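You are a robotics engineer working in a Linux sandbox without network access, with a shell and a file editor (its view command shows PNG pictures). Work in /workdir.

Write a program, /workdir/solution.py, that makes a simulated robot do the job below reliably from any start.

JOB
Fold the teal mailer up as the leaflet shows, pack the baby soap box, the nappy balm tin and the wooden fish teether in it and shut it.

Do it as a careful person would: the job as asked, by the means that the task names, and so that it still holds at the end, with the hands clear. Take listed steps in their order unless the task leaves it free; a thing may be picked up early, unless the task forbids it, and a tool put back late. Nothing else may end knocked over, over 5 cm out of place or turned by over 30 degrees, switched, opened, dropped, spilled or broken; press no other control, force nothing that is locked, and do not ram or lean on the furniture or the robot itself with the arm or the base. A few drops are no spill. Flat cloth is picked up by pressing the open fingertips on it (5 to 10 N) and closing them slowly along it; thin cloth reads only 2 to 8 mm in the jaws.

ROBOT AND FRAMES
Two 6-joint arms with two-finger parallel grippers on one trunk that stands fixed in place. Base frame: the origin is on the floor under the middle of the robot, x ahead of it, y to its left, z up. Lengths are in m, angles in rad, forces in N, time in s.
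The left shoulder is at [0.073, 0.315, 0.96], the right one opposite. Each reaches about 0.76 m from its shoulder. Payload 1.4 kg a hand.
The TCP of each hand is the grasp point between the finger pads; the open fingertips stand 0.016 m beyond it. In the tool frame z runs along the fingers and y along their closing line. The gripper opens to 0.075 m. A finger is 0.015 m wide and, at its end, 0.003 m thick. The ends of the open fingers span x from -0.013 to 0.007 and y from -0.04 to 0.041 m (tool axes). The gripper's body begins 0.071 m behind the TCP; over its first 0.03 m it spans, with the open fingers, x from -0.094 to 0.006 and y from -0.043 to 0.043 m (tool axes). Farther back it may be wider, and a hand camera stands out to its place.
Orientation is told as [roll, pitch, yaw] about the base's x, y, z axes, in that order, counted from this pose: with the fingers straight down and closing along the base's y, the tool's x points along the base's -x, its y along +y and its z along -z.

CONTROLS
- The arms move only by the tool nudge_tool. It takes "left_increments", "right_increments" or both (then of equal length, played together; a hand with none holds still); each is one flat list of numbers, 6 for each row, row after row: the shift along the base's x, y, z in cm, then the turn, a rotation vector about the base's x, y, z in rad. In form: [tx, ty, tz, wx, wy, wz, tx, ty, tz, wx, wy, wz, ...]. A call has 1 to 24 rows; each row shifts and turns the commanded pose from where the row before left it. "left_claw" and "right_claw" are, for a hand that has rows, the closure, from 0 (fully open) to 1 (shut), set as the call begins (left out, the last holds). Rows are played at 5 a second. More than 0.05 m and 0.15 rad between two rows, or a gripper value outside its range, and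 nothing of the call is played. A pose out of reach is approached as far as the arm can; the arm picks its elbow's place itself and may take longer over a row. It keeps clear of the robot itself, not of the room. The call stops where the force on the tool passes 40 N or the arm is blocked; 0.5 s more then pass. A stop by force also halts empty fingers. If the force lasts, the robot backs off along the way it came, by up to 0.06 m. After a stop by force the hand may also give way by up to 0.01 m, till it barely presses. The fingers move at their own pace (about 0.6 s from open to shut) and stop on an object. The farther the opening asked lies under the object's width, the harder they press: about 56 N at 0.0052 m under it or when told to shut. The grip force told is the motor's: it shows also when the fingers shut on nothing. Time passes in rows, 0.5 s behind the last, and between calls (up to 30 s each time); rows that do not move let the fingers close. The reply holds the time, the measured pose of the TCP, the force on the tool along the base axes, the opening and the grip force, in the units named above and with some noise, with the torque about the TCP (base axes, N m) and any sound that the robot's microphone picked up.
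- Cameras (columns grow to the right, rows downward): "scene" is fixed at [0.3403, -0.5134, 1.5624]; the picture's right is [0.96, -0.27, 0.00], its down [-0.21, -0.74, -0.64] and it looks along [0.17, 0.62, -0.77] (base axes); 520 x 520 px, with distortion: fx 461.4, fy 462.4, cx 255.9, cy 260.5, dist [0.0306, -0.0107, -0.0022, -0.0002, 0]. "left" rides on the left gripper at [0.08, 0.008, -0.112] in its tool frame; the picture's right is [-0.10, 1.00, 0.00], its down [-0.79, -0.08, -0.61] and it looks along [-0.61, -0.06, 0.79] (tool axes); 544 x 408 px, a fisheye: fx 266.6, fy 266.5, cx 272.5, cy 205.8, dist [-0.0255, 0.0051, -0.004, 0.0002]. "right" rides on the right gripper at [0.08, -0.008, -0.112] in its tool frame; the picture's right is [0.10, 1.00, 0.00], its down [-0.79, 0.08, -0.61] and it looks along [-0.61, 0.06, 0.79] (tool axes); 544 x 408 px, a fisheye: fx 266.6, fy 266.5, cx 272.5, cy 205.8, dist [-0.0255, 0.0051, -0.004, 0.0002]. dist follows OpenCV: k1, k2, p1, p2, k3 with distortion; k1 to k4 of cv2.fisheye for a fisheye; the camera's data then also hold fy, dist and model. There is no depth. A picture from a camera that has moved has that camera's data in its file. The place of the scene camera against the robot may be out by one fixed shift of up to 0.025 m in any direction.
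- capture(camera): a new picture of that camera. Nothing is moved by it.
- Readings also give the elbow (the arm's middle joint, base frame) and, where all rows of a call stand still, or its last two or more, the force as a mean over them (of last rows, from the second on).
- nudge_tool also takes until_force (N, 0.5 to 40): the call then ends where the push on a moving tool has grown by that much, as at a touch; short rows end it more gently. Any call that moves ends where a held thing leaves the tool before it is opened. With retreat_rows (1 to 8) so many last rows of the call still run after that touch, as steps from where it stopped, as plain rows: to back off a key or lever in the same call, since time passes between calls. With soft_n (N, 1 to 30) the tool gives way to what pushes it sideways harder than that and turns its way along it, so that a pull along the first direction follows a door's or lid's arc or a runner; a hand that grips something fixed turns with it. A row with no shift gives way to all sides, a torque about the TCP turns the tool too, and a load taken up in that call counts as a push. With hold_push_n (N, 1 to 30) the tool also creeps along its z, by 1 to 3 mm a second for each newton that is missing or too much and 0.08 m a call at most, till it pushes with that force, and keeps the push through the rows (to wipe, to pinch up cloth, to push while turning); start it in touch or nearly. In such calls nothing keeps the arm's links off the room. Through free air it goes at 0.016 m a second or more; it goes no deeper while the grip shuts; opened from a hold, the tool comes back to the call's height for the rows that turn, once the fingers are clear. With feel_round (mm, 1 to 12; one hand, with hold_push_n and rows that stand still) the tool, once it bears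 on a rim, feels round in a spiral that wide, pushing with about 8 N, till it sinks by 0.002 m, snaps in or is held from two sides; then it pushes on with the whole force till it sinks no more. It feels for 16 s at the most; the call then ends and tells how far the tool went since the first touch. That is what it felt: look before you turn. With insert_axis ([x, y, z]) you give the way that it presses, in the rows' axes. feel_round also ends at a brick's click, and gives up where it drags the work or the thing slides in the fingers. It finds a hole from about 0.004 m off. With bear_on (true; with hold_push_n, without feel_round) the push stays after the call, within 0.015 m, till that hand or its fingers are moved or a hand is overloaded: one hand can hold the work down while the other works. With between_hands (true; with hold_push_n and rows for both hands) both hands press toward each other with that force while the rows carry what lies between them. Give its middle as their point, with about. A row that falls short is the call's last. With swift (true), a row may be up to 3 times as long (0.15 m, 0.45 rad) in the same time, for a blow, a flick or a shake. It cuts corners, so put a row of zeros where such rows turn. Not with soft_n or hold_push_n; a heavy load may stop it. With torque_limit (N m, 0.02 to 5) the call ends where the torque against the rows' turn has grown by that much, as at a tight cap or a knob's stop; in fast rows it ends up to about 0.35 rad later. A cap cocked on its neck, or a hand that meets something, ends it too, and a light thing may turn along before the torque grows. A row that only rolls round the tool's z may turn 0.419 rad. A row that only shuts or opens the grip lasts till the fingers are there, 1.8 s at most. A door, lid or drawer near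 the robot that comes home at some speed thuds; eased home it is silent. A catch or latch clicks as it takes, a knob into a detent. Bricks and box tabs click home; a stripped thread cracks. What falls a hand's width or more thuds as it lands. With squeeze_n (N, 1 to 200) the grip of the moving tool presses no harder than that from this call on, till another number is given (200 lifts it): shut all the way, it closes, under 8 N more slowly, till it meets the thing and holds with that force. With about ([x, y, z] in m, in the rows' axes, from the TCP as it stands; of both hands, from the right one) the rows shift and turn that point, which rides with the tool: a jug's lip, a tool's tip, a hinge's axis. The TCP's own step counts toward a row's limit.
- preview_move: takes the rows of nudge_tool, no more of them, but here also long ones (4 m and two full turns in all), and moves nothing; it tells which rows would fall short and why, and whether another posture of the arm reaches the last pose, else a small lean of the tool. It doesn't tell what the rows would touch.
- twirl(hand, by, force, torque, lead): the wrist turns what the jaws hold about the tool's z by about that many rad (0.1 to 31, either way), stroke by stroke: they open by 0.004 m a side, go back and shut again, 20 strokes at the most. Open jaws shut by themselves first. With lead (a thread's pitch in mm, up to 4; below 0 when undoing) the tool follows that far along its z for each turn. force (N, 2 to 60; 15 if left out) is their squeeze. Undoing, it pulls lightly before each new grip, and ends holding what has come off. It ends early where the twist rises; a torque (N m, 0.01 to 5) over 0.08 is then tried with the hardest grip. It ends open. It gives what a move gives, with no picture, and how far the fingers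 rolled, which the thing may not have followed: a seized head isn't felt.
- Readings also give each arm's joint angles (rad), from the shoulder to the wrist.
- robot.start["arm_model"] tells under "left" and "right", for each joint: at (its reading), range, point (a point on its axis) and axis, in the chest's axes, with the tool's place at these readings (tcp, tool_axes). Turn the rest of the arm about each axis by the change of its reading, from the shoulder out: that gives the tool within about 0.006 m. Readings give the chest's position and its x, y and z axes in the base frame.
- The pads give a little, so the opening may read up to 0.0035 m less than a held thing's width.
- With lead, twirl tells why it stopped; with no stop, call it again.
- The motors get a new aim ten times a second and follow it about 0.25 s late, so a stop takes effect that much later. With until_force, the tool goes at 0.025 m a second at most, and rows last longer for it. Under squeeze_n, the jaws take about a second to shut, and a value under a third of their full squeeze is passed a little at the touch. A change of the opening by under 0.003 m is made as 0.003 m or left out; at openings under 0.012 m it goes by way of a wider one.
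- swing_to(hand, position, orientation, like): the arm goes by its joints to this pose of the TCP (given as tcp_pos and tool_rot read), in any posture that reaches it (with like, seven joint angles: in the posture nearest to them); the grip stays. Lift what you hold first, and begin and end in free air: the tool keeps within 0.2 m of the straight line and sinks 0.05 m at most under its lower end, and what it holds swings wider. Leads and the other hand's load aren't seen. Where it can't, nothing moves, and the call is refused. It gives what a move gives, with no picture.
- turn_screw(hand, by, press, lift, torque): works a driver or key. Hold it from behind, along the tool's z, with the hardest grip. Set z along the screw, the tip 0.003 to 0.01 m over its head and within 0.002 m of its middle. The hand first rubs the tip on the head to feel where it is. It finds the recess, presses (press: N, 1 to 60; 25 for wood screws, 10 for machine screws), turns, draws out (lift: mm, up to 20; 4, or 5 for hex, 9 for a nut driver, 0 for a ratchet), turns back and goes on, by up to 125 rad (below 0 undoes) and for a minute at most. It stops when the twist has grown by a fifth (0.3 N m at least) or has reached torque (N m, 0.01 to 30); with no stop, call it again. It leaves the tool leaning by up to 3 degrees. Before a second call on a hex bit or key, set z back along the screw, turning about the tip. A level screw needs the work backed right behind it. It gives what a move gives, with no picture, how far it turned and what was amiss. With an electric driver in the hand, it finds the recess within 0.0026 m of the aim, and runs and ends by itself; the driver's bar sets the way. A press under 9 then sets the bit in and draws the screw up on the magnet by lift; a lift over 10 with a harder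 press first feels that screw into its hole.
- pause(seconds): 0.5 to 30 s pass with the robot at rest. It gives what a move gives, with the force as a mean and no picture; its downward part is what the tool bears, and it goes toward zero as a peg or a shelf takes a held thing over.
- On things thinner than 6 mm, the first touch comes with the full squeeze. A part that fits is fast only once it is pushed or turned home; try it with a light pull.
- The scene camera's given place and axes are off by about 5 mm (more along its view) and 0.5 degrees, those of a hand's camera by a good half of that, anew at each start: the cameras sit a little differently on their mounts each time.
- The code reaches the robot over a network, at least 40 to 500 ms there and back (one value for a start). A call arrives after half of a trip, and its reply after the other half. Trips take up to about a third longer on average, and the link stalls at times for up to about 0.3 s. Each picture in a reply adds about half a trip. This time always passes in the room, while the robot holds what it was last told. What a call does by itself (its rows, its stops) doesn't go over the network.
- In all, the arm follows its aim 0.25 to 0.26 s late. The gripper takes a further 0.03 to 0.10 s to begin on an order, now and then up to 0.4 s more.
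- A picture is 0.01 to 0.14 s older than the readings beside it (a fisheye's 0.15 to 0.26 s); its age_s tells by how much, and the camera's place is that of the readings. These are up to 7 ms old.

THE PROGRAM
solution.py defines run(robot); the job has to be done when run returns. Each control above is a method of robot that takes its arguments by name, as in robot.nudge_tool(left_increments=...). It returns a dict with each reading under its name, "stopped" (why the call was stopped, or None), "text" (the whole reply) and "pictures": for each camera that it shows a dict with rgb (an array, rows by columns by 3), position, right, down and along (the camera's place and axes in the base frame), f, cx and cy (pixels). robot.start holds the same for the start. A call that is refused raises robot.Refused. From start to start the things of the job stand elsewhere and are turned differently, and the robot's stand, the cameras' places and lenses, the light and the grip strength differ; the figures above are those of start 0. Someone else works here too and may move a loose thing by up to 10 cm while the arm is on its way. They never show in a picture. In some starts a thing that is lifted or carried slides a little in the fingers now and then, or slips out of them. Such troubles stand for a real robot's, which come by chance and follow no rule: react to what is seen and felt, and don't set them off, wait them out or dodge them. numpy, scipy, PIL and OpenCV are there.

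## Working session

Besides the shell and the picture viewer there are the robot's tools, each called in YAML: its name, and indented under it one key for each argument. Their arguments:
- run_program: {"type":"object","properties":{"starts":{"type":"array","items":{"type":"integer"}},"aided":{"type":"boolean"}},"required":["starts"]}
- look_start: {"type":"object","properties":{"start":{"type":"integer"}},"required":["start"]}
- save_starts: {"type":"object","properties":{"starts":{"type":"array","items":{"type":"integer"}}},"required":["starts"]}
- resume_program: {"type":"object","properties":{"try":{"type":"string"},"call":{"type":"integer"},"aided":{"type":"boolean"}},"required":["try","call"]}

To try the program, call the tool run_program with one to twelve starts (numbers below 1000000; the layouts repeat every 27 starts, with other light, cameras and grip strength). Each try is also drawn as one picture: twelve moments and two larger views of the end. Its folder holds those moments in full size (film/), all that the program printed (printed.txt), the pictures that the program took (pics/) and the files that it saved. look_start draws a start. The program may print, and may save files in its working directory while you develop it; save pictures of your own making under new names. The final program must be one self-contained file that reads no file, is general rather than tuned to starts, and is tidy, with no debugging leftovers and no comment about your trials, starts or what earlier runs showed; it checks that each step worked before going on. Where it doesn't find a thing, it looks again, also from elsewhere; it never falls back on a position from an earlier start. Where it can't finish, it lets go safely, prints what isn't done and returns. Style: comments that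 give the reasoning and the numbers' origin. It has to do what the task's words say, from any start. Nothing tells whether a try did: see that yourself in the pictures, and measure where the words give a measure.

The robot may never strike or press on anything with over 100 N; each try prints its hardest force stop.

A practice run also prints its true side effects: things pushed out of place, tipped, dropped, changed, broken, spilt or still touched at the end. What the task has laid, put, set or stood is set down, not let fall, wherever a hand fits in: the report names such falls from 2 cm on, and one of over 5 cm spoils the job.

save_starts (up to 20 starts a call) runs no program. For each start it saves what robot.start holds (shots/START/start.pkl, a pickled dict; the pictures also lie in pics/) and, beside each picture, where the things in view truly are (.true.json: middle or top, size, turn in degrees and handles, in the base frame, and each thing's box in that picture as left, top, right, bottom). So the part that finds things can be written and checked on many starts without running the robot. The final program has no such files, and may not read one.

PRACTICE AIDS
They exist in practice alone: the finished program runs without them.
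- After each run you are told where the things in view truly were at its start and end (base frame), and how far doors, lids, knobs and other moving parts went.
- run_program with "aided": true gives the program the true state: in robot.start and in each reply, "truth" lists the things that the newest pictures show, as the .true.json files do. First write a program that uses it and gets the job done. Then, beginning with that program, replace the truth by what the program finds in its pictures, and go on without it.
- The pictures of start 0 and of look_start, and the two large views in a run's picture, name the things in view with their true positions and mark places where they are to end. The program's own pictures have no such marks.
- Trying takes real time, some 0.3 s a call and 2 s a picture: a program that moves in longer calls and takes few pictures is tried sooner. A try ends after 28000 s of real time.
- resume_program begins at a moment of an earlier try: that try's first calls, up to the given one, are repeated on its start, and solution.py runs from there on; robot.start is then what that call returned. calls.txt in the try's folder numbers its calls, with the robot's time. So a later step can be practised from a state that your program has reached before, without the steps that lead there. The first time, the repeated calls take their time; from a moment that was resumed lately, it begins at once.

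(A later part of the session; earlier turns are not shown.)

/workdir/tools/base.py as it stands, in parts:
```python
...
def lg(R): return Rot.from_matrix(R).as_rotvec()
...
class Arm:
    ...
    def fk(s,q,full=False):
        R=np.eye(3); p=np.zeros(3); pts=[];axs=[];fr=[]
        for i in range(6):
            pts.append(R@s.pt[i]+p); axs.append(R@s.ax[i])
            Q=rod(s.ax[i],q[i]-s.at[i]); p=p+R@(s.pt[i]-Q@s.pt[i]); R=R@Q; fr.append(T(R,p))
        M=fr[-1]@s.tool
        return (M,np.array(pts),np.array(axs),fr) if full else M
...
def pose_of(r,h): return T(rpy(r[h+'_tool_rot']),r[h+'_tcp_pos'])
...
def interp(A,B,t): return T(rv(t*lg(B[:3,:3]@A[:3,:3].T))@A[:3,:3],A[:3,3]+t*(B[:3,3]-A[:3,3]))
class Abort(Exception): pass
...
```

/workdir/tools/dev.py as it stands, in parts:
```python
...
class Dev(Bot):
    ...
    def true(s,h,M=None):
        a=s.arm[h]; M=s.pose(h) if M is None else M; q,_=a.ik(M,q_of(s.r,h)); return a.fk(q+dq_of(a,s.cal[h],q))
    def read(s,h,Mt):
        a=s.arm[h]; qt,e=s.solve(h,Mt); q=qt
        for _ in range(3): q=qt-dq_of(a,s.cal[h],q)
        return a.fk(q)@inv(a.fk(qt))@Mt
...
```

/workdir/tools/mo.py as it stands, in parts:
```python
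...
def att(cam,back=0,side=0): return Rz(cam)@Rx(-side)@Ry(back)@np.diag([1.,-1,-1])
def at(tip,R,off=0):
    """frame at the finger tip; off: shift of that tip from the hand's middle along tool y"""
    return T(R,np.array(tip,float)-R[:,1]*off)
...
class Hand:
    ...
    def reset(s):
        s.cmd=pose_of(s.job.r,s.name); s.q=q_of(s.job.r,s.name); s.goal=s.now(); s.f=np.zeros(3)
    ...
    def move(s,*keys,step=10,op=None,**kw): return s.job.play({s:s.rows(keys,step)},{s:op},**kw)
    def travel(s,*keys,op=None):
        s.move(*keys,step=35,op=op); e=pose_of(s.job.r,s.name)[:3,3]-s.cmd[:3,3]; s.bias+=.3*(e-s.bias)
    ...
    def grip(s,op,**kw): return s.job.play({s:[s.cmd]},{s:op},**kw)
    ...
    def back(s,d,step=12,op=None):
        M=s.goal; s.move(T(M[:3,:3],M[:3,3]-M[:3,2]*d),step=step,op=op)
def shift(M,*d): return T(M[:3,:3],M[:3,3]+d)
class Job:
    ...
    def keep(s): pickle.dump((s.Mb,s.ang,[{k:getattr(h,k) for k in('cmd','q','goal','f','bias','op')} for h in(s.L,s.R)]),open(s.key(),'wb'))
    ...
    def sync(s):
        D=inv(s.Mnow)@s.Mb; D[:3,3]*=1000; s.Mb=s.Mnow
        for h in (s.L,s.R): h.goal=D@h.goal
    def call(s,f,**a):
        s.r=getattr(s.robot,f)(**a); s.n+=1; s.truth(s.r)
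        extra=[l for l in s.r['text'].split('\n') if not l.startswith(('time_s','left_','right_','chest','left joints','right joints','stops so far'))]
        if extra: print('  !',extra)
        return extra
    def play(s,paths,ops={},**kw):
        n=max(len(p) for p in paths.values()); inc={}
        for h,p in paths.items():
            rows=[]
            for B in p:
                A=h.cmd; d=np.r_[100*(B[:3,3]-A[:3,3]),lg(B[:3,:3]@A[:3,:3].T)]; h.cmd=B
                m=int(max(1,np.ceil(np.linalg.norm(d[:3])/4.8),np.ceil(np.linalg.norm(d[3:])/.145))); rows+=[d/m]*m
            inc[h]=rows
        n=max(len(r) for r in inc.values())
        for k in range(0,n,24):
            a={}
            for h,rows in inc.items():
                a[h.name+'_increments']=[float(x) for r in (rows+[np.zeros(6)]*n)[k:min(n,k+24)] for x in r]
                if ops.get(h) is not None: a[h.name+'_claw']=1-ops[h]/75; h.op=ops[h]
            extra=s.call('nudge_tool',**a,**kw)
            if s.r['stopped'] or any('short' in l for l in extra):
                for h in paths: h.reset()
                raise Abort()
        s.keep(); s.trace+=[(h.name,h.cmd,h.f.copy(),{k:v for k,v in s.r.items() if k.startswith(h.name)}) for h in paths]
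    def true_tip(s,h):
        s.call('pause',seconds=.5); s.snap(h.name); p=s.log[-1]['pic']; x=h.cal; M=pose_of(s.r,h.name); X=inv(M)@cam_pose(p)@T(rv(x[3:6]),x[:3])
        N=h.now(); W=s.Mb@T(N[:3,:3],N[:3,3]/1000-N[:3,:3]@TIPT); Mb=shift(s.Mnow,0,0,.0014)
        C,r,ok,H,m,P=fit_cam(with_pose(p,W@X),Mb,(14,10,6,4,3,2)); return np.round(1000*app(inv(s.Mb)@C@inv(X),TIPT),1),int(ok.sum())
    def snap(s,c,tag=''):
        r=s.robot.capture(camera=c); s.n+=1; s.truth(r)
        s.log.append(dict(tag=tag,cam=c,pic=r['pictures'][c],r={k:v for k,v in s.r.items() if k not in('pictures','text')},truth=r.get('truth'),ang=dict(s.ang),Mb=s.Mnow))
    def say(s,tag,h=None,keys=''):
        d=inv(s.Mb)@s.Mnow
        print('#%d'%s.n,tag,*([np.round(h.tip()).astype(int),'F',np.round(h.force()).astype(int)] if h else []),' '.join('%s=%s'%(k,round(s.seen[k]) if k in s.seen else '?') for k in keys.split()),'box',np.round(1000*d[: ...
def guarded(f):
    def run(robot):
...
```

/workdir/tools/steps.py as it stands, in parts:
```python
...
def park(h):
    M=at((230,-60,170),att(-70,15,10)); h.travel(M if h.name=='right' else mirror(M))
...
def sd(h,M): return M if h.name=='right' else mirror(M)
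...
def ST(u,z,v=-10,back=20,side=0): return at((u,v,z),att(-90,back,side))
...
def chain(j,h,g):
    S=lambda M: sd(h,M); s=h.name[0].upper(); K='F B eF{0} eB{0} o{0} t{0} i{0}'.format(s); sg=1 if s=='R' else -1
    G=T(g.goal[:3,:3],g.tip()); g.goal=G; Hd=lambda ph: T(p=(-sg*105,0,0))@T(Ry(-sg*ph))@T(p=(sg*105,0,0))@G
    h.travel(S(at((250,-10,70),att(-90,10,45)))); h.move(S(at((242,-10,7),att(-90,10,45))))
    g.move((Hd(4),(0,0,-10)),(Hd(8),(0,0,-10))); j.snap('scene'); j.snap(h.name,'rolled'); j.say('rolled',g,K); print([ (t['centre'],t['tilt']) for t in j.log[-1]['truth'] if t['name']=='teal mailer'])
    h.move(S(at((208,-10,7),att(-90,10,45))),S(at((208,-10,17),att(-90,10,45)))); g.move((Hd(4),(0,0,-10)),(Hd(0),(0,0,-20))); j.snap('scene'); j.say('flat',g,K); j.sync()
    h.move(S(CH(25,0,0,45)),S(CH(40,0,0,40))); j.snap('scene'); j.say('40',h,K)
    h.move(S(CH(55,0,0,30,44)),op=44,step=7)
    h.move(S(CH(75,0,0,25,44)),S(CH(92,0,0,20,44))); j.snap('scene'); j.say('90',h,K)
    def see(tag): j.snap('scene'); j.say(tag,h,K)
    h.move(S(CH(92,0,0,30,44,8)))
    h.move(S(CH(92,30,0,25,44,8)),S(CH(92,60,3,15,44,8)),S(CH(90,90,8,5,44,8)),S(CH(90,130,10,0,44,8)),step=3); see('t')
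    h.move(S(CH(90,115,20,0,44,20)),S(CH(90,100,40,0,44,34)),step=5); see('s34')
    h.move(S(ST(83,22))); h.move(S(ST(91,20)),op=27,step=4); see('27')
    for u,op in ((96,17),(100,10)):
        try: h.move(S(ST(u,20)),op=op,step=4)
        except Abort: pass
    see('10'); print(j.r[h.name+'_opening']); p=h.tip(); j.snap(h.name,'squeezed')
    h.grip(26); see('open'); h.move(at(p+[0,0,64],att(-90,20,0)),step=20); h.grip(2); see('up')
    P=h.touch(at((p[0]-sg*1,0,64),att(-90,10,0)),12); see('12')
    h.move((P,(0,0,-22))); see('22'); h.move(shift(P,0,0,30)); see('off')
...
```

resume_program:
  try: "057_start9"
  call: 142
  aided: true

```text
start 9: the program ran to its end; ended at 313 s after 94 calls; force stops 0; side effects: gift mailer front is still touched; gift mailer right side is still touched; gift mailer right inner is still touched; picture: runs/067_start9/film.png
truly, at the start (base frame, m): teal mailer middle [0.333, 0.003, 0.741], turned -91.0 degrees; baby soap box middle [0.469, 0.451, 0.749], turned 64.0 degrees; teal mailer inside top [0.337, 0.003, 0.743], turned -91.0 degrees; nappy balm tin middle [0.491, 0.267, 0.749], turned -99.0 degrees; wooden fish teether middle [0.286, -0.413, 0.749], turned 152.0 degrees; teal mailer right outer wall middle [0.33, -0.13, 0.741], turned to -0.0 degrees (shut 90.0, open 0.0); teal mailer right wall top middle [0.329, -0.162, 0.741], turned to 0.0 degrees (shut 90.0, open 0.0); teal mailer right front ear middle [0.249, -0.119, 0.741], turned to -0.0 degrees (shut 90.0, open 0.0); teal mailer right back ear middle [0.412, -0.123, 0.741], turned to 0.0 degrees (shut 90.0, open 0.0); teal mailer right inner wall middle [0.329, -0.194, 0.741], turned to 0.0 degrees (shut 90.0, open 0.0);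 teal mailer front wall middle [0.25, 0.005, 0.741], turned to 0.0 degrees (shut 90.0, open 0.0); teal mailer back wall middle [0.416, 0.001, 0.741], turned to -0.0 degrees (shut 90.0, open 0.0); teal mailer left wall top middle [0.337, 0.167, 0.741], turned to 0.0 degrees (shut 90.0, open 0.0); teal mailer left outer wall middle [0.336, 0.135, 0.741], turned to -0.0 degrees (shut 90.0, open 0.0); teal mailer left front ear middle [0.254, 0.128, 0.741], turned to -0.0 degrees (shut 90.0, open 0.0); teal mailer left inner wall middle [0.338, 0.199, 0.741], turned to 0.0 degrees (shut 90.0, open 0.0)
truly, at the end (base frame, m): teal mailer middle [0.407, -0.015, 0.742], turned -90.0 degrees; baby soap box middle [0.469, 0.451, 0.749], turned 64.0 degrees; teal mailer inside top [0.411, -0.015, 0.743], turned -90.0 degrees; nappy balm tin middle [0.491, 0.267, 0.749], turned -99.0 degrees; wooden fish teether middle [0.286, -0.413, 0.749], turned 152.0 degrees; teal mailer right inner wall middle [0.407, -0.1, 0.772], turned to 57.1 degrees (shut 90.0, open 0.0); teal mailer right outer wall middle [0.407, -0.118, 0.771], turned to 90.4 degrees (shut 90.0, open 0.0); teal mailer right wall top middle [0.407, -0.115, 0.799], turned to 99.0 degrees (shut 90.0, open 0.0); teal mailer right front ear middle [0.376, -0.115, 0.77], turned to 90.0 degrees (shut 90.0, open 0.0); teal mailer front wall middle [0.352, -0.015, 0.77], turned to 88.6 degrees (shut 90.0, open 0.0); teal mailer left wall top middle [0.407, 0.085, 0.8], turned to 86.4 degrees (shut 90.0, open 0.0); teal mailer left inner wall middle [0.407, 0.081, 0.771], turned to 92.9 degrees (shut 90.0, open 0.0); teal mailer left outer wall middle [0.407, 0.088, 0.771], turned to 89.5 degrees (shut 90.0, open 0.0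); teal mailer right lid wing middle [0.486, -0.129, 0.847], turned to 5.7 degrees (shut 90.0, open 0.0); teal mailer back wall middle [0.462, -0.016, 0.771], turned to 88.4 degrees (shut 90.0, open 0.0); teal mailer lid middle [0.488, -0.016, 0.845], turned to -27.9 degrees (shut 90.0, open 0.0)
truly, parts that move: teal mailer right outer wall turns from 90 (shut) to 0 (open) degrees: -0 at the start, -0 to 90.4 on the way, 90.4 at the end; teal mailer right wall top turns from 90 (shut) to 0 (open) degrees: 0 at the start, 0 to 99.5 on the way, 99 at the end; teal mailer right front ear turns from 90 (shut) to 0 (open) degrees: -0 at the start, -0 to 160.1 on the way, 90 at the end; teal mailer right back ear turns from 90 (shut) to 0 (open) degrees: 0 at the start, -19.2 to 172 on the way, 90 at the end; teal mailer right inner wall turns from 90 (shut) to 0 (open) degrees: 0 at the start, 0 to 57.1 on the way, 57.1 at the end; teal mailer front wall turns from 90 (shut) to 0 (open) degrees: 0 at the start, 0 to 89.7 on the way, 88.6 at the end; teal mailer back wall turns from 90 (shut) to 0 (open) degrees: -0 at the start, -0 to 88.4 on the way, 88.4 at the end; teal mailer left wall top turns from 90 (shut) to 0 (open) degrees: 0 at the start, 0 to 87.9 on the way, 86.4 at the end
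 -4] 1
#11 40 [-188   -9   62] F [-2  1 -2] F=90 B=80 eFL=86 eBL=84 oL=30 tL=12 iL=11 box [0 0] 0
#14 90 [-125  -10   97] F [-1 -1 -1] F=90 B=80 eFL=89 eBL=89 oL=87 tL=7 iL=6 box [0 0] 0
#17 t [-112   -8   61] F [-4 -2 15] F=90 B=81 eFL=92 eBL=94 oL=90 tL=76 iL=33 box [0 0] 0
#19 s34 [-91  -9  37] F [-1 -2  4] F=90 B=82 eFL=89 eBL=93 oL=89 tL=84 iL=48 box [0 0] 0
#22 27 [-92  -8  20] F [1 2 1] F=90 B=84 eFL=90 eBL=92 oL=90 tL=88 iL=70 box [-1  0] 0
  ! ['stopped in row 1 (left hand): the held thing left the tool; the commanded pose is now the measured one']
#25 10 [-100   -8   19] F [0 0 0] F=90 B=84 eFL=90 eBL=90 oL=90 tL=75 iL=105 box [-1  0] 0
0.0095
#28 open [-100   -8   19] F [0 0 0] F=90 B=84 eFL=90 eBL=90 oL=90 tL=75 iL=104 box [-1  0] 0
#31 up [-100   -8   82] F [ 0  0 -1] F=90 B=84 eFL=90 eBL=90 oL=90 tL=75 iL=104 box [-1  0] 0
  ! ['heard: click, click']
  touch [-97.3   1.3  62.8] [-97.1   1.3  62.9] [ 1.  3. 11.]
#39 12 [-97   1  63] F [ 1  3 11] F=90 B=88 eFL=90 eBL=90 oL=90 tL=80 iL=99 box [-1  0] 0
#41 22 [-98   2  62] F [ 1  2 21] F=90 B=88 eFL=90 eBL=90 oL=90 tL=86 iL=94 box [-1  0] 0
#43 off [-97   0  91] F [-1 -2 -1] F=90 B=88 eFL=90 eBL=89 oL=90 tL=86 iL=93 box [-1  0] 0
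0.0024
  touch [-44.3 -55.8  38.3] [-43.8 -55.6  38.9] [ 0.  0. 10.]
#57 held [-44 -56  39] F [ 0  0 10] F=89 B=88 box [ 0 -1] 0
#61 front [ 62 -34  28] F [ 0  3 -1] F=88 B=88 eFR=160 eBR=-19 box [-2  1] 1
#66 at [119  89  28] F [ 0  0 -1] F=88 B=? eFR=? eBR=-19 box [0 0] 0
#68 back [63 42 23] F [ 1 -4  0] F=88 B=88 eFR=84 eBR=172 box [0 0] 0
#70 off [111  31  31] F [ 0 -2  2] F=88 B=? eFR=84 eBR=91 box [0 0] 0
#76 rolled [-50 -52  46] F [ 2  3 10] F=88 B=88 eFR=84 eBR=? oR=1 tR=0 iR=0 box [-1 -2] -1
[([0.407, -0.015, 0.754], 7)]
#79 flat [-47 -56  39] F [-5  0 21] F=88 B=88 eFR=84 eBR=91 oR=13 tR=8 iR=7 box [ 0 -2] -1
#81 40 [185  -3  67] F [ 3  3 -2] F=88 B=? eFR=84 eBR=91 oR=35 tR=10 iR=9 box [0 0] 0
#84 90 [123  -6  99] F [ 2 -2  0] F=88 B=? eFR=89 eBR=91 oR=88 tR=7 iR=6 box [0 0] 0
#87 t [107  -4  58] F [ 2 -3  4] F=88 B=? eFR=90 eBR=91 oR=90 tR=93 iR=8 box [0 0] 0
#89 s34 [91 -3 42] F [ 2 -2  4] F=88 B=? eFR=90 eBR=91 oR=90 tR=99 iR=25 box [0 0] 0
  ! ['stopped in row 3 (right hand): the held thing left the tool; the commanded pose is now the measured one']
ABORT at [('solution.py', 6), ('steps.py', 55)]
calls 94 {'F': 89, 'B': 88, 'lid': -28, 'eFR': 90, 'eBR': 90, 'oR': 90, 'tR': 99, 'iR': 57, 'wR': 6, 'eFL': 90, 'eBL': 90, 'oL': 90, 'tL': 86, 'iL': 93, 'wL': 1}
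```

```bash
cd /workdir; python3 - <<'E'
s=open('tools/mo.py').read()
a=s.index("    def play(s,paths"); b=s.index("    def true_tip(")
s=s[:a]+'''    def play(s,paths,ops={},**kw):
        import re
        W={}
        for h,p in paths.items():
            rows=[]; A=h.cmd
            for B in p:
                m=int(max(1,np.ceil(np.linalg.norm((B-A)[:3,3])/.03),np.ceil(np.linalg.norm(lg(B[:3,:3]@A[:3,:3].T))/.125))); rows+=[interp(A,B,(i+1)/m) for i in range(m)]; A=B
            W[h]=rows
        n=max(len(r) for r in W.values()); k=0
        while k<n:
            a={}; e=min(n,k+24)
            for h,rows in W.items():
                inc=[]
                for i in range(k,e):
                    A=h.cmd; B=h.cmd=rows[min(i,len(rows)-1)]; d=np.r_[100*(B-A)[:3,3],lg(B[:3,:3]@A[:3,:3].T)]
                    inc+=[float(x) for x in d]
                a[h.name+'_increments']=inc
                if ops.get(h) is not None: a[h.name+'_claw']=1-ops[h]/75; h.op=ops[h]
            extra=s.call('nudge_tool',**a,**kw); k0=k; k=e
            if s.r['stopped'] and 'held thing left' in s.r['text']:
                k=k0+int(re.search(r'stopped in row (\\d+)',s.r['text']).group(1))-1
                for h in paths:
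                    h.cmd=pose_of(s.r,h.name); B=W[h][min(k,len(W[h])-1)]
                    if np.linalg.norm((B-h.cmd)[:3,3])>.045 or np.linalg.norm(lg(B[:3,:3]@h.cmd[:3,:3].T))>.14: W[h].insert(k,interp(h.cmd,B,.5))
                n=max(len(r) for r in W.values())
            elif s.r['stopped'] or any('short' in l for l in extra):
                for h in paths: h.reset()
                raise Abort()
        s.keep(); s.trace+=[(h.name,h.cmd,h.f.copy(),{k:v for k,v in s.r.items() if k.startswith(h.name)}) for h in paths]
'''+s[b:]
open('tools/mo.py','w').write(s)
s=open('tools/steps.py').read()
s=s.replace("""        try: h.move(S(ST(u,20)),op=op,step=4)
        except Abort: pass
""","        h.move(S(ST(u,20)),op=op,step=4)\n")
s=s.replace("    h.move(S(ST(83,22))); h.move(S(ST(91,20)),op=27,step=4); see('27')","    finish(j,h)\ndef finish(j,h):\n    S=lambda M: sd(h,M); s=h.name[0].upper(); K='F B eF{0} eB{0} o{0} t{0} i{0}'.format(s); sg=1 if s=='R' else -1\n    def see(tag): j.snap('scene'); j.say(tag,h,K)\n    h.move(S(ST(83,22))); h.move(S(ST(91,20)),op=27,step=4); see('27')")
open('tools/steps.py','w').write(s)
import json,glob,numpy as np
for k in range(27):
    d={}
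    for f in glob.glob('shots/%d/**/*.true.json'%k,recursive=True):
        x=json.load(open(f))
        for t in (x if isinstance(x,list) else x['things']): d[t['name']]=t
    o=[]
    for n in ('teal mailer','baby soap box','nappy balm tin','wooden fish teether'):
        t=d.get(n)
        if t is None: o.append('   ?'); continue
        c=t['centre']; sh=np.array([.073,.315*np.sign(c[1])]); v=np.array(c[:2])-sh
        o.append('(%.2f %5.2f) %4d'%(c[0],c[1],t['yaw'])+('' if n=='teal mailer' else ' r%.2f rel%4d'%(np.hypot(*v),(t['yaw']-np.degrees(np.arctan2(v[1],v[0]))+90)%180-90)))
    print('%2d'%k,' | '.join(o))
E
tail -7 runs/067_start9/calls.txt
```

```text
 0 (0.46  0.06)  -74 | (0.40  0.49)   87 r0.37 rel  58 | (0.54  0.35)  -96 r0.47 rel  80 | (0.42 -0.24)   64 r0.36 rel  52
 1 (0.41 -0.00) -109 | (0.74  0.18) -154 r0.68 rel  37 | (0.51  0.28)  142 r0.43 rel -33 | (0.50 -0.29)  -83 r0.43 rel -86
 2 (0.47 -0.01)  -78 | (0.48  0.40)   49 r0.42 rel  36 | (0.68  0.27)   96 r0.61 rel -79 | (0.64 -0.41)  165 r0.58 rel  -5
 3 (0.42 -0.01)  -33 | (0.64  0.30)   55 r0.57 rel  56 | (0.31  0.28)  126 r0.24 rel -46 | (0.45 -0.38)  -23 r0.38 rel -13
 4 (0.39  0.02)  -97 | (0.53  0.37) -170 r0.46 rel   3 | (0.57  0.23)  136 r0.51 rel -34 | (0.42 -0.29)  -43 r0.35 rel -46
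 5 (0.35  0.09)  -97 | (0.48  0.31)  -83 r0.41 rel -81 | (0.39  0.39)  -67 r0.32 rel -80 | (0.47 -0.34)  -24 r0.40 rel -19
 6 (0.45 -0.02) -160 | (0.32  0.23)   65 r0.26 rel  84 | (0.41  0.42)   52 r0.36 rel  35 | (0.51 -0.43)  -23 r0.45 rel  -8
 7 (0.38  0.13)  -84 | (0.43  0.42) -167 r0.37 rel  -2 | (0.39  0.58)   30 r0.41 rel  -9 | (0.50 -0.34)  -21 r0.43 rel -17
 8 (0.38  0.09)  -57 | (0.59  0.32)   46 r0.52 rel  45 | (0.45  0.36)   54 r0.38 rel  47 | (0.43 -0.25)  122 r0.37 rel -67
 9 (0.33  0.00)  -91 | (0.47  0.45)   64 r0.42 rel  45 | (0.49  0.27)  -99 r0.42 rel  87 | (0.29 -0.41)  152 r0.23 rel  -3
10 (0.41 -0.01) -132 | (0.35  0.24)  103 r0.28 rel -62 | (0.47  0.40) -142 r0.40 rel  25 | (0.50 -0.40) -164 r0.43 rel  27
11 (0.42  0.04)  -51 | (0.44  0.56) -126 r0.44 rel  20 | (0.51  0.33)    0 r0.43 rel  -1 | (0.35 -0.33) -146 r0.28 rel  37
12 (0.45  0.01)  -90 | (0.38  0.48)  -84 r0.34 rel  67 | (0.45  0.33)  109 r0.38 rel -73 | (0.58 -0.41)   -8 r0.51 rel   2
13 (0.38  0.03)  -56 | (0.52  0.36)   94 r0.45 rel  88 | (0.49  0.49)  -19 r0.45 rel -41 | (0.65 -0.18)  -90 r0.60 rel  76
14 (0.34  0.14)  -74 | (0.67  0.31)  169 r0.60 rel -10 | (0.50  0.46) -103 r0.45 rel  58 | (0.39 -0.24)   96 r0.33 rel  82
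15 (0.40  0.10) -104 | (0.69  0.46)  110 r0.63 rel -82 | (0.53  0.39) -118 r0.46 rel  52 | (0.47 -0.15)  128 r0.43 rel -74
16 (0.45 -0.10)  -77 | (0.48  0.35)  101 r0.41 rel -83 | (0.57  0.63)   25 r0.59 rel  -7 | (0.42 -0.40)  -60 r0.36 rel -45
17 (0.40 -0.03)  -81 | (0.52  0.46)   61 r0.47 rel  43 | (0.64  0.15)  -74 r0.58 rel -58 | (0.39 -0.36) -100 r0.32 rel  88
18 (0.56  0.04)   81 | (0.51  0.40) -120 r0.44 rel  49 | (0.36  0.48)  -72 r0.34 rel  77 | (0.44 -0.38)   17 r0.38 rel  27
19 (0.48  0.03) -105 | (0.50  0.36)  148 r0.43 rel -38 | (0.61  0.46)  -26 r0.56 rel -41 | (0.42 -0.32) -154 r0.35 rel  27
20 (0.36 -0.00)  -80 | (0.27  0.34)  -69 r0.20 rel -74 | (0.47  0.42)  124 r0.41 rel -71 | (0.38 -0.38)  -44 r0.31 rel -31
21 (0.47  0.04)  -93 | (0.68  0.28)   83 r0.61 rel  86 | (0.57  0.34) -167 r0.50 rel  10 | (0.51 -0.33) -121 r0.43 rel  60
22 (0.54  0.06)   55 | (0.57  0.44) -104 r0.51 rel  61 | (0.51  0.36) -179 r0.44 rel  -4 | (0.52 -0.41) -141 r0.46 rel  50
23 (0.35 -0.01) -104 | (0.51  0.28)  -64 r0.44 rel -59 | (0.37  0.34)  171 r0.30 rel -14 | (0.45 -0.35)  112 r0.38 rel -62
24 (0.38  0.23)  -87 | (0.45  0.54)   95 r0.44 rel  64 | (0.56  0.45)  124 r0.51 rel -70 | (0.45 -0.12) -102 r0.43 rel  50
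25 (0.37  0.10) -116 | (0.56  0.34)  116 r0.49 rel -66 | (0.53  0.47) -140 r0.48 rel  20 | (0.44 -0.26)  143 r0.37 rel -45
26 (0.52 -0.09)  139 | (0.48  0.23) -114 r0.42 rel  77 | (0.58  0.21)  -11 r0.52 rel   0 | (0.48 -0.57)  -28 r0.48 rel   3
230 307.9 s nudge_tool
231 308.1 s capture
232 309.4 s nudge_tool
233 311.5 s nudge_tool
234 311.8 s capture
235 312.1 s capture
236 312.5 s capture
```

```bash
cd /workdir; cat >> tools/steps.py <<'E'
def item(j,name):
    j.snap('scene')
    for l in j.log[::-1]:
        for t in l['truth']:
            if t['name']==name: return 1000*app(inv(j.Mb),t['centre']),t['yaw']-np.degrees(np.arctan2(j.Mb[1,0],j.Mb[0,0]))
    j.snap('left'); j.snap('right'); return item(j,name)
def pack(j,h,name,u,az,lean=-25):
    p,a=item(j,name); p[2]=5
    if 'tin' in name: a=az
    a=(a+180)%180-180; print(name,np.round(p),round(a))
    G=at(p,att(a,lean)); h.travel(shift(h.goal,0,0,max(0,130-h.goal[2,3]))); h.travel(shift(G,0,0,110),op=75); h.move(G,step=15); h.grip(0,squeeze_n=20); print(j.r[h.name+'_opening']); w=1000*j.r[h.name+'_opening']
    D=at((u,3,8),att(az,lean)); h.travel(shift(G,0,0,100),shift(D,0,0,90)); j.snap(h.name,'over'); h.move(D,step=15); j.say('down',h); h.grip(w+12,squeeze_n=200); h.move(shift(D,0,0,90),step=20); j.snap(h.name,'placed'); print(item(j,name))
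E
cat > solution.py <<'E'
import sys; sys.path.insert(0,'/workdir/tools')
from steps import *
@guarded
def run(j,L,R):
    j.snap('scene'); j.sync()
    finish(j,R); park(R); L.grip(24); L.back(50); j.snap('scene'); j.sync()
    pack(j,L,'baby soap box',-42,-90); park(L); j.snap('scene'); j.sync()
    pack(j,R,'wooden fish teether',42,-90)
    S=at((0,3,9),att(-90,-25)); R.move(shift(S,0,0,80),op=0,step=20); R.move(S,step=15); R.grip(64); R.grip(50); R.move(shift(S,0,0,90),step=20); j.snap('right','spread'); park(R); j.snap('scene'); j.sync()
    pack(j,L,'nappy balm tin',0,-90); park(L); j.snap('scene'); j.say('end',None,'F B lid wL wR tuck')
E
```

```text
(no output)
```

resume_program:
  try: "067_start9"
  call: 231
  aided: true

```text
start 9: the program ran to its end; ended at 366 s after 40 calls; force stops 1, the hardest at 57 N; side effects: gift mailer left roll is still touched; gift mailer left dust is still touched; picture: runs/068_start9/film.png
truly, at the start (base frame, m): teal mailer middle [0.333, 0.003, 0.741], turned -91.0 degrees; baby soap box middle [0.469, 0.451, 0.749], turned 64.0 degrees; teal mailer inside top [0.337, 0.003, 0.743], turned -91.0 degrees; nappy balm tin middle [0.491, 0.267, 0.749], turned -99.0 degrees; wooden fish teether middle [0.286, -0.413, 0.749], turned 152.0 degrees; teal mailer right outer wall middle [0.33, -0.13, 0.741], turned to -0.0 degrees (shut 90.0, open 0.0); teal mailer right wall top middle [0.329, -0.162, 0.741], turned to 0.0 degrees (shut 90.0, open 0.0); teal mailer right front ear middle [0.249, -0.119, 0.741], turned to -0.0 degrees (shut 90.0, open 0.0); teal mailer right back ear middle [0.412, -0.123, 0.741], turned to 0.0 degrees (shut 90.0, open 0.0); teal mailer right inner wall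 middle [0.329, -0.194, 0.741], turned to 0.0 degrees (shut 90.0, open 0.0); teal mailer front wall middle [0.25, 0.005, 0.741], turned to 0.0 degrees (shut 90.0, open 0.0); teal mailer back wall middle [0.416, 0.001, 0.741], turned to -0.0 degrees (shut 90.0, open 0.0); teal mailer left wall top middle [0.337, 0.167, 0.741], turned to 0.0 degrees (shut 90.0, open 0.0); teal mailer left outer wall middle [0.336, 0.135, 0.741], turned to -0.0 degrees (shut 90.0, open 0.0); teal mailer left front ear middle [0.254, 0.128, 0.741], turned to -0.0 degrees (shut 90.0, open 0.0); teal mailer left inner wall middle [0.338, 0.199, 0.741], turned to 0.0 degrees (shut 90.0, open 0.0)
truly, at the end (base frame, m): teal mailer middle [0.382, -0.087, 0.741], turned -111.0 degrees; baby soap box middle [0.551, 0.408, 0.749], turned 54.0 degrees; teal mailer inside top [0.386, -0.089, 0.743], turned -111.0 degrees; nappy balm tin middle [0.491, 0.267, 0.749], turned -99.0 degrees; wooden fish teether middle [0.286, -0.413, 0.749], turned 152.0 degrees; teal mailer left wall top middle [0.418, 0.006, 0.8], turned to 87.9 degrees (shut 90.0, open 0.0); teal mailer left inner wall middle [0.417, 0.003, 0.771], turned to 91.4 degrees (shut 90.0, open 0.0); teal mailer left outer wall middle [0.419, 0.009, 0.771], turned to 89.5 degrees (shut 90.0, open 0.0); teal mailer left lid wing middle [0.51, -0.016, 0.835], turned to -4.5 degrees (shut 90.0, open 0.0); teal mailer left front ear middle [0.389, 0.017, 0.769], turned to 89.5 degrees (shut 90.0, open 0.0); teal mailer back wall middle [0.433, -0.107, 0.771], turned to 89.2 degrees (shut 90.0, open 0.0); teal mailer right lid wing middle [0.426, -0.226, 0.838], turned to 5.8 degrees (shut 90.0, open 0.0); teal mailer lid middle [0.468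, -0.121, 0.836], turned to -45.0 degrees (shut 90.0, open 0.0); teal mailer right wall top middle [0.346, -0.181, 0.799], turned to 92.5 degrees (shut 90.0, open 0.0); teal mailer front wall middle [0.331, -0.068, 0.77], turned to 89.3 degrees (shut 90.0, open 0.0); teal mailer right outer wall middle [0.344, -0.184, 0.771], turned to 89.5 degrees (shut 90.0, open 0.0)
truly, parts that move: teal mailer right outer wall turns from 90 (shut) to 0 (open) degrees: -0 at the start, -0 to 90.5 on the way, 89.5 at the end; teal mailer right wall top turns from 90 (shut) to 0 (open) degrees: 0 at the start, 0 to 99.4 on the way, 92.5 at the end; teal mailer right front ear turns from 90 (shut) to 0 (open) degrees: -0 at the start, -0 to 160.1 on the way, 89.5 at the end; teal mailer right back ear turns from 90 (shut) to 0 (open) degrees: 0 at the start, -19.2 to 172 on the way, 89.5 at the end; teal mailer right inner wall turns from 90 (shut) to 0 (open) degrees: 0 at the start, 0 to 109.1 on the way, 86.7 at the end; teal mailer front wall turns from 90 (shut) to 0 (open) degrees: 0 at the start, 0 to 89.7 on the way, 89.3 at the end; teal mailer back wall turns from 90 (shut) to 0 (open) degrees: -0 at the start, -0 to 89.4 on the way, 89.2 at the end; teal mailer left wall top turns from 90 (shut) to 0 (open) degrees: 0 at the start, 0 to 87.9 on the way, 87.9 at the end
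eft [-469.   60.   60.] [-0.51  1.35  0.43  1.47  1.33  0.56] 0.1
  unreachable left [-469.   60.   46.] [-0.51  1.38  0.43  1.47  1.33  0.56] 0.093
  unreachable left [-469.   60.   32.] [-0.51  1.41  0.43  1.47  1.33  0.56] 0.085
  unreachable left [-469.   60.   19.] [-0.51  1.43  0.43  1.47  1.33  0.56] 0.077
  unreachable left [-469.   60.    5.] [-0.51  1.46  0.43  1.46  1.33  0.56] 0.069
0.0
  unreachable left [-469.   60.   38.] [-0.51  1.39  0.43  1.47  1.33  0.56] 0.088
  unreachable left [-469.   60.   72.] [-0.51  1.32  0.43  1.47  1.33  0.56] 0.106
  unreachable left [-469.   60.  105.] [-0.51  1.25  0.43  1.46  1.33  0.56] 0.123
  unreachable left [-436.   55.  104.] [-0.44  1.25  0.43  1.52  1.33  0.54] 0.132
  unreachable left [-403.   51.  104.] [-0.37  1.16  0.63  1.54  1.34  0.54] 0.11
  unreachable left [-370.   46.  103.] [-0.29  1.31  0.35  1.54  1.34  0.52] 0.09
  unreachable left [-338.   42.  103.] [-0.21  1.17  0.65  1.54  1.35  0.51] 0.05
  unreachable left [-305.   38.  102.] [-0.13  1.12  0.75  1.54  1.35  0.51] 0.034
  unreachable left [-272.   33.  102.] [-0.04  1.11  0.78  1.54  1.35  0.51] 0.028
  unreachable left [-239.   29.  101.] [0.04 1.11 0.77 1.54 1.35 0.51] 0.03
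  unreachable left [-206.   25.  101.] [0.13 1.14 0.71 1.54 1.35 0.51] 0.039
  unreachable left [-173.   20.  100.] [0.22 1.22 0.56 1.54 1.35 0.51] 0.064
  unreachable left [-141.   16.  100.] [0.3  1.31 0.39 1.54 1.35 0.51] 0.049
  unreachable left [-108.   12.   99.] [0.38 1.26 0.43 1.54 1.35 0.5 ] 0.135
  unreachable left [-75.   7.  99.] [0.46 1.27 0.43 1.47 1.35 0.5 ] 0.126
  unreachable left [-42.   3.  98.] [0.53 1.27 0.43 1.43 1.36 0.48] 0.117
  unreachable left [-42.   3.  83.] [0.53 1.3  0.43 1.43 1.36 0.48] 0.11
  unreachable left [-42.   3.  68.] [0.53 1.33 0.43 1.43 1.36 0.48] 0.102
  unreachable left [-42.   3.  53.] [0.53 1.36 0.43 1.43 1.36 0.48] 0.094
  unreachable left [-42.   3.  38.] [0.53 1.39 0.43 1.42 1.36 0.48] 0.086
  unreachable left [-42.   3.  23.] [0.53 1.42 0.43 1.42 1.36 0.48] 0.078
  unreachable left [-42.   3.   8.] [0.53 1.46 0.43 1.41 1.36 0.48] 0.07
  ! ['stopped in row 6 (left hand): the force on the tool passed its limit at 57 N (the readings are from after the stop); the commanded pose is now the measured one']
ABORT at [('solution.py', 7), ('steps.py', 105)]
calls 40 {'F': 89, 'B': 89, 'lid': -45, 'eFR': 90, 'eBR': 90, 'oR': 90, 'tR': 93, 'iR': 87, 'wR': 6, 'eFL': 90, 'eBL': 90, 'oL': 90, 'tL': 88, 'iL': 91, 'wL': -4}
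```

```bash
cd /workdir; head -22 runs/068_start9/printed.txt | cut -c1-170; sed -n '232,262p' runs/068_start9/calls.txt | tr '\n' ';'; python3 - <<'E'
import sys; sys.path.insert(0,'tools')
from base import *
for k in (9,3):
  st=pickle.load(open('shots/%d/start.pkl'%k,'rb'))
  for h in ('left','right'):
    a=Arm(st,h); M,pts,axs,_=a.fk(np.zeros(6),True); print(k,h,'rng',a.rng.ravel()); print(np.c_[pts,axs]); print(M[:3])
E
```

```text
state 307.9_0.3438_0.0350_0.7930_0.4002_-0.0994_0.8020.pkl 0.0003 308.1
#4 27 [91 -2 26] F [-1  3  1] F=89 B=? eFR=90 eBR=90 oR=90 tR=99 iR=58 box [0 0] 0
  ! ['stopped in row 1 (right hand): the held thing left the tool; the commanded pose is now the measured one']
  ! ['heard: click, click', 'stopped in row 1 (right hand): the held thing left the tool; the commanded pose is now the measured one']
#9 10 [98  1 25] F [ 0 -4 27] F=89 B=? eFR=90 eBR=90 oR=90 tR=84 iR=96 box [1 0] 0
0.0091
#12 open [107 -21   8] F [ 0 -1  1] F=89 B=89 eFR=90 eBR=? oR=90 tR=85 iR=95 box [ 3 -2] -1
#15 up [106 -12  76] F [ 0 -1 -1] F=89 B=? eFR=90 eBR=? oR=90 tR=85 iR=95 box [ 2 -2] 0
  touch [105.5 -11.5  59.8] [105.5 -11.4  57.8] [-1. -0. 27.]
#19 12 [105 -11  58] F [-1  0 27] F=89 B=? eFR=90 eBR=? oR=90 tR=92 iR=89 box [ 2 -2] 0
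#21 22 [105 -10  57] F [-1  2 38] F=89 B=? eFR=90 eBR=? oR=90 tR=94 iR=87 box [ 2 -2] 0
#23 off [114 -24  76] F [ 0  0 -1] F=89 B=? eFR=90 eBR=? oR=90 tR=93 iR=87 box [ 2 -2] 0
baby soap box [-469.   60.    5.] -25
  unreachable left [-402.   41.  118.] [-0.37  1.06  0.77  1.54  1.29  0.26] 0.014
  unreachable left [-419.   45.  117.] [-0.41  1.21  0.46  1.54  1.3   0.33] 0.068
  unreachable left [-436.   50.  116.] [-0.44  1.33  0.27  1.54  1.31  0.41] 0.05
  unreachable left [-452.   55.  116.] [-0.48  1.23  0.43  1.51  1.32  0.48] 0.13
  unreachable left [-469.   60.  115.] [-0.51  1.23  0.43  1.46  1.33  0.56] 0.128
  unreachable left [-469.   60.  101.] [-0.51  1.26  0.43  1.46  1.33  0.56] 0.121
  unreachable left [-469.   60.   88.] [-0.51  1.29  0.43  1.47  1.33  0.56] 0.115
  unreachable left [-469.   60.   74.] [-0.51  1.32  0.43  1.47  1.33  0.56] 0.107
  unreachable left [-469.   60.   60.] [-0.51  1.35  0.43  1.47  1.33  0.56] 0.1
232 308.5 s capture;233 310.3 s nudge_tool;234 312.2 s nudge_tool;235 312.4 s capture;236 314.2 s nudge_tool;237 316.0 s nudge_tool;238 317.1 s nudge_tool;239 318.0 s nudge_tool;240 318.3 s capture;241 318.6 s capture;242 319.9 s nudge_tool;243 320.1 s capture;244 321.8 s nudge_tool;245 322.9 s nudge_tool;246 323.2 s capture;247 324.7 s nudge_tool;248 325.6 s nudge_tool;249 326.6 s nudge_tool;250 326.8 s capture;251 328.1 s nudge_tool;252 328.3 s capture;253 330.2 s nudge_tool;254 330.4 s capture;255 333.3 s nudge_tool;256 334.4 s nudge_tool;257 336.2 s nudge_tool;258 336.4 s capture;259 336.8 s capture;260 338.1 s nudge_tool;261 343.7 s nudge_tool;262 345.1 s nudge_tool;9 left rng [-2.5831  3.0194 -1.5359  2.0595  0.0349  3.0543 -1.5359  1.5359  0.0349  3.1067 -2.0595  2.0595]
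[[ 0.06    0.2999  0.919   0.      0.     -1.    ]
 [ 0.08    0.2998  0.9599 -0.0001  1.      0.    ]
 [ 0.08    0.2999  1.2239 -0.0001  1.      0.    ]
 [ 0.02    0.2999  1.4689 -0.0001  1.      0.    ]
 [-0.0195  0.2999  1.5429 -1.     -0.0002  0.    ]
 [ 0.02    0.2647  1.5429 -0.0002  1.      0.0001]]
[[ 1.     -0.      0.0002  0.064 ]
 [ 0.0002 -0.0001 -1.      0.1336]
 [ 0.      1.     -0.0001  1.5428]]
9 right rng [-2.5831  3.0194 -1.5359  2.0595  0.0349  3.0543 -1.5359  1.5359  0.0349  3.1067 -2.0595  2.0595]
[[ 0.06   -0.3001  0.919   0.      0.      1.    ]
 [ 0.08   -0.3001  0.9599 -0.0001  1.      0.    ]
 [ 0.08   -0.3001  1.224  -0.0001  1.      0.    ]
 [ 0.02   -0.3001  1.469  -0.0001  1.      0.    ]
 [-0.0194 -0.3001  1.543   1.      0.0001 -0.    ]
 [ 0.0201 -0.2648  1.5431 -0.0001  1.      0.    ]]
[[ 1.     -0.     -0.0001  0.0641]
 [ 0.0001  0.      1.     -0.1339]
 [-0.     -1.      0.      1.5431]]
3 left rng [-2.5831  3.0194 -1.5359  2.0595  0.0349  3.0543 -1.5359  1.5359  0.0349  3.1067 -2.0595  2.0595]
[[ 0.06    0.3001  0.9192  0.      0.     -1.    ]
 [ 0.08    0.3     0.9601  0.0002  1.      0.    ]
 [ 0.08    0.3001  1.2241  0.0002  1.      0.    ]
 [ 0.02    0.3     1.4691  0.0002  1.     -0.    ]
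 [-0.0195  0.3001  1.543  -1.      0.0002  0.0001]
 [ 0.02    0.2647  1.5431  0.0001  1.     -0.0001]]
[[ 1.      0.0001 -0.0001  0.064 ]
 [-0.0001  0.     -1.      0.1337]
 [-0.0001  1.      0.      1.543 ]]
3 right rng [-2.5831  3.0194 -1.5359  2.0595  0.0349  3.0543 -1.5359  1.5359  0.0349  3.1067 -2.0595  2.0595]
[[ 0.0598 -0.2999  0.9192  0.      0.      1.    ]
 [ 0.0798 -0.2999  0.9601  0.0003  1.      0.    ]
 [ 0.0799 -0.3     1.2241  0.0003  1.      0.    ]
 [ 0.0198 -0.2999  1.4691  0.0003  1.     -0.    ]
 [-0.0196 -0.2998  1.5431  1.     -0.0003 -0.0001]
 [ 0.0198 -0.2646  1.5432  0.0003  1.     -0.0001]]
[[ 1.     -0.0001  0.0003  0.0639]
 [-0.0003 -0.0001  1.     -0.1336]
 [-0.0001 -1.     -0.0001  1.5432]]
```

```bash
cd /workdir; python3 - <<'E'
import sys; sys.path.insert(0,'tools')
from base import *
for run in ('067','068'):
    t=pickle.load(open('runs/%s_start9/trace.pkl'%run,'rb'))
    for h,cmd,f,r in (t[-14:] if run=='067' else t[:22]):
        M=pose_of(r,h); print(run,h[0],np.round(1000*cmd[:3,3]),np.round(1000*(M-cmd)[:3,3],1),np.round(np.degrees(lg(M[:3,:3]@cmd[:3,:3].T)),1),f,r[h+'_wrist_force'],r[h+'_opening'],r[h+'_finger_force'])
E
```

```text
067 r [ 420. -149.  777.] [16.9 13.4 16.5] [-3.6 -4.  -1.8] [0. 0. 0.] [-1.9, -0.3, 1.9] 0.0 42.4
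067 r [ 417. -173.  826.] [16.3 13.1 15.1] [-3.1 -4.  -1.4] [0. 0. 0.] [2.5, 0.3, -0.8] 0.0 41.2
067 r [ 391. -286.  817.] [14.9 12.3 15.6] [-3.5 -4.  -1.4] [0. 0. 0.] [-2.8, 1.6, 1.0] 0.0 41.6
067 r [ 389. -279.  753.] [15.4 11.3 15.7] [-3.6 -4.4 -1.1] [0. 0. 0.] [-0.1, 0.6, 1.9] 0.0 41.7
067 l [335.  55. 792.] [ 11.5 -13.8   9.6] [-3.  -2.9 -0.7] [  0.   0. -10.] [2.7, -2.4, 9.9] 0.0024 53.8
067 r [ 389. -245.  763.] [16.2 10.4 13.8] [-3.7 -4.3 -1.3] [0. 0. 0.] [1.2, -1.2, -1.8] 0.0 41.8
067 l [325.  59. 777.] [ 18.7 -23.8  16.3] [-6.1 -3.9 -1.1] [  0.   0. -20.] [0.4, 4.8, 21.4] 0.0024 53.8
067 r [ 381. -219.  813.] [17.7  9.8 14.9] [-3.9 -4.8 -1.1] [0. 0. 0.] [2.9, -2.9, -2.0] 0.0 41.3
067 r [ 382. -215.  822.] [16.7 10.7 14. ] [-3.8 -4.7 -0.2] [0. 0. 0.] [0.0, -2.5, -2.1] 0.0441 0.0
067 r [ 383. -150.  847.] [15.4 10.8 14.6] [-4.  -4.2  0.7] [0. 0. 0.] [-2.2, -2.2, 0.0] 0.0444 0.1
067 r [ 382. -153.  813.] [16.3 10.8 16.7] [-4.1 -4.5 -0.8] [0. 0. 0.] [0.1, -2.1, 2.3] 0.0444 0.1
067 r [ 382. -132.  800.] [17.1 15.6 18.3] [-2.5 -4.3  2. ] [0. 0. 0.] [-2.8, -1.8, 4.2] 0.0444 0.0
067 r [ 382. -113.  783.] [18.1 13.8 18.7] [-3.2 -4.5  1.9] [0. 0. 0.] [-2.3, -2.3, 4.0] 0.0444 0.0
067 r [ 380. -101.  771.] [18.2 11.4 17.8] [-3.6 -4.1  1.2] [0. 0. 0.] [1.2, 0.3, 2.9] 0.0444 0.6
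068 r [ 380. -101.  771.] [18.1 11.  17.6] [-4.1 -4.3  1.4] [0. 0. 0.] [-0.1, -1.5, 2.4] 0.0441 0.5
068 r [ 380. -109.  769.] [18.6 10.2 16.9] [-4.  -4.4  0.6] [0. 0. 0.] [2.6, 1.1, 1.1] 0.0255 1.7
068 r [ 380. -114.  769.] [19.1 12.5 17.1] [-3.3 -4.3 -0.1] [0. 0. 0.] [-2.4, -3.6, 1.8] 0.0189 15.8
068 r [ 380. -118.  769.] [16.8  7.8 12.1] [ 0.5 -4.4 -0.3] [0. 0. 0.] [-4.2, -0.2, 26.7] 0.0091 22.2
068 r [ 380. -118.  769.] [ 0.1  2.4 -0.8] [-0.  -0.1 -0.1] [0. 0. 0.] [-0.6, -0.2, 0.6] 0.0266 0.2
068 r [ 392. -116.  839.] [-1.9  0.1 -3. ] [-0.2  0.1 -0.4] [0. 0. 0.] [0.1, 0.4, -1.9] 0.0266 0.2
068 r [ 392. -116.  839.] [-0.8  0.6 -1.6] [-0.1 -0.1 -0.4] [0. 0. 0.] [-1.7, 0.3, -1.1] 0.0032 0.0
068 r [ 394. -116.  818.] [-0.  -0.1  2.1] [-0.4 -0.7 -0.3] [0. 0. 0.] [-2.7, -1.8, 2.8] 0.0032 0.0
068 r [ 394. -116.  815.] [-0.1  0.7  4.1] [-0.5 -0.5 -0.2] [0. 0. 0.] [-2.0, -2.1, 8.7] 0.0032 0.1
068 r [ 376. -129.  800.] [13.5 10.3 12.7] [ 2.1 -3.4 -0.4] [  0.   0. -12.] [-0.3, 0.8, 26.8] 0.0032 0.2
068 r [ 370. -133.  794.] [17.4 13.7 16.1] [ 3.3 -4.2 -0.5] [  0.   0. -22.] [1.8, 0.7, 38.2] 0.0032 0.7
068 r [ 382. -124.  838.] [-0.8 -0.1 -2.7] [ 0.   0.5 -0.4] [0. 0. 0.] [-0.5, -0.4, -1.0] 0.0032 0.1
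068 r [ 334. -254.  916.] [-0.2 -1.2 -3.5] [-0.7  0.  -0.5] [0. 0. 0.] [0.5, 0.4, -1.2] 0.0032 0.1
068 l [325.  59. 777.] [ 21.8 -26.3  19.7] [-6.9 -4.5 -1.1] [  0.   0. -20.] [-0.1, -0.2, 1.0] 0.0234 0.1
068 l [348.  56. 840.] [ 21.7 -25.8  18.3] [-6.1 -4.4 -0.9] [0. 0. 0.] [-1.2, 1.4, -1.1] 0.0234 0.0
068 l [348.  56. 888.] [ 22.1 -25.2  17.5] [-6.  -4.3 -0.9] [0. 0. 0.] [-0.7, -1.3, -1.7] 0.0234 0.2
068 l [511. 495. 851.] [ 22.4 -26.7  19.2] [ 7.4 -0.7 -2. ] [0. 0. 0.] [-6.2, -2.4, 0.2] 0.0749 0.1
068 l [474. 482. 740.] [ 21.3 -24.9  21.5] [ 7.5 -0.8 -3. ] [0. 0. 0.] [-6.3, -3.9, 1.4] 0.0749 0.1
068 l [474. 482. 740.] [ 19.6 -26.   18.6] [ 7.3 -0.5 -3. ] [0. 0. 0.] [4.5, 2.3, -0.4] 0.0 0.0
068 l [440.  11. 825.] [ 19.4 -25.   18.7] [ 2.8 -6.9 -1.3] [0. 0. 0.] [5.2, -2.5, -0.8] 0.0 0.1
```

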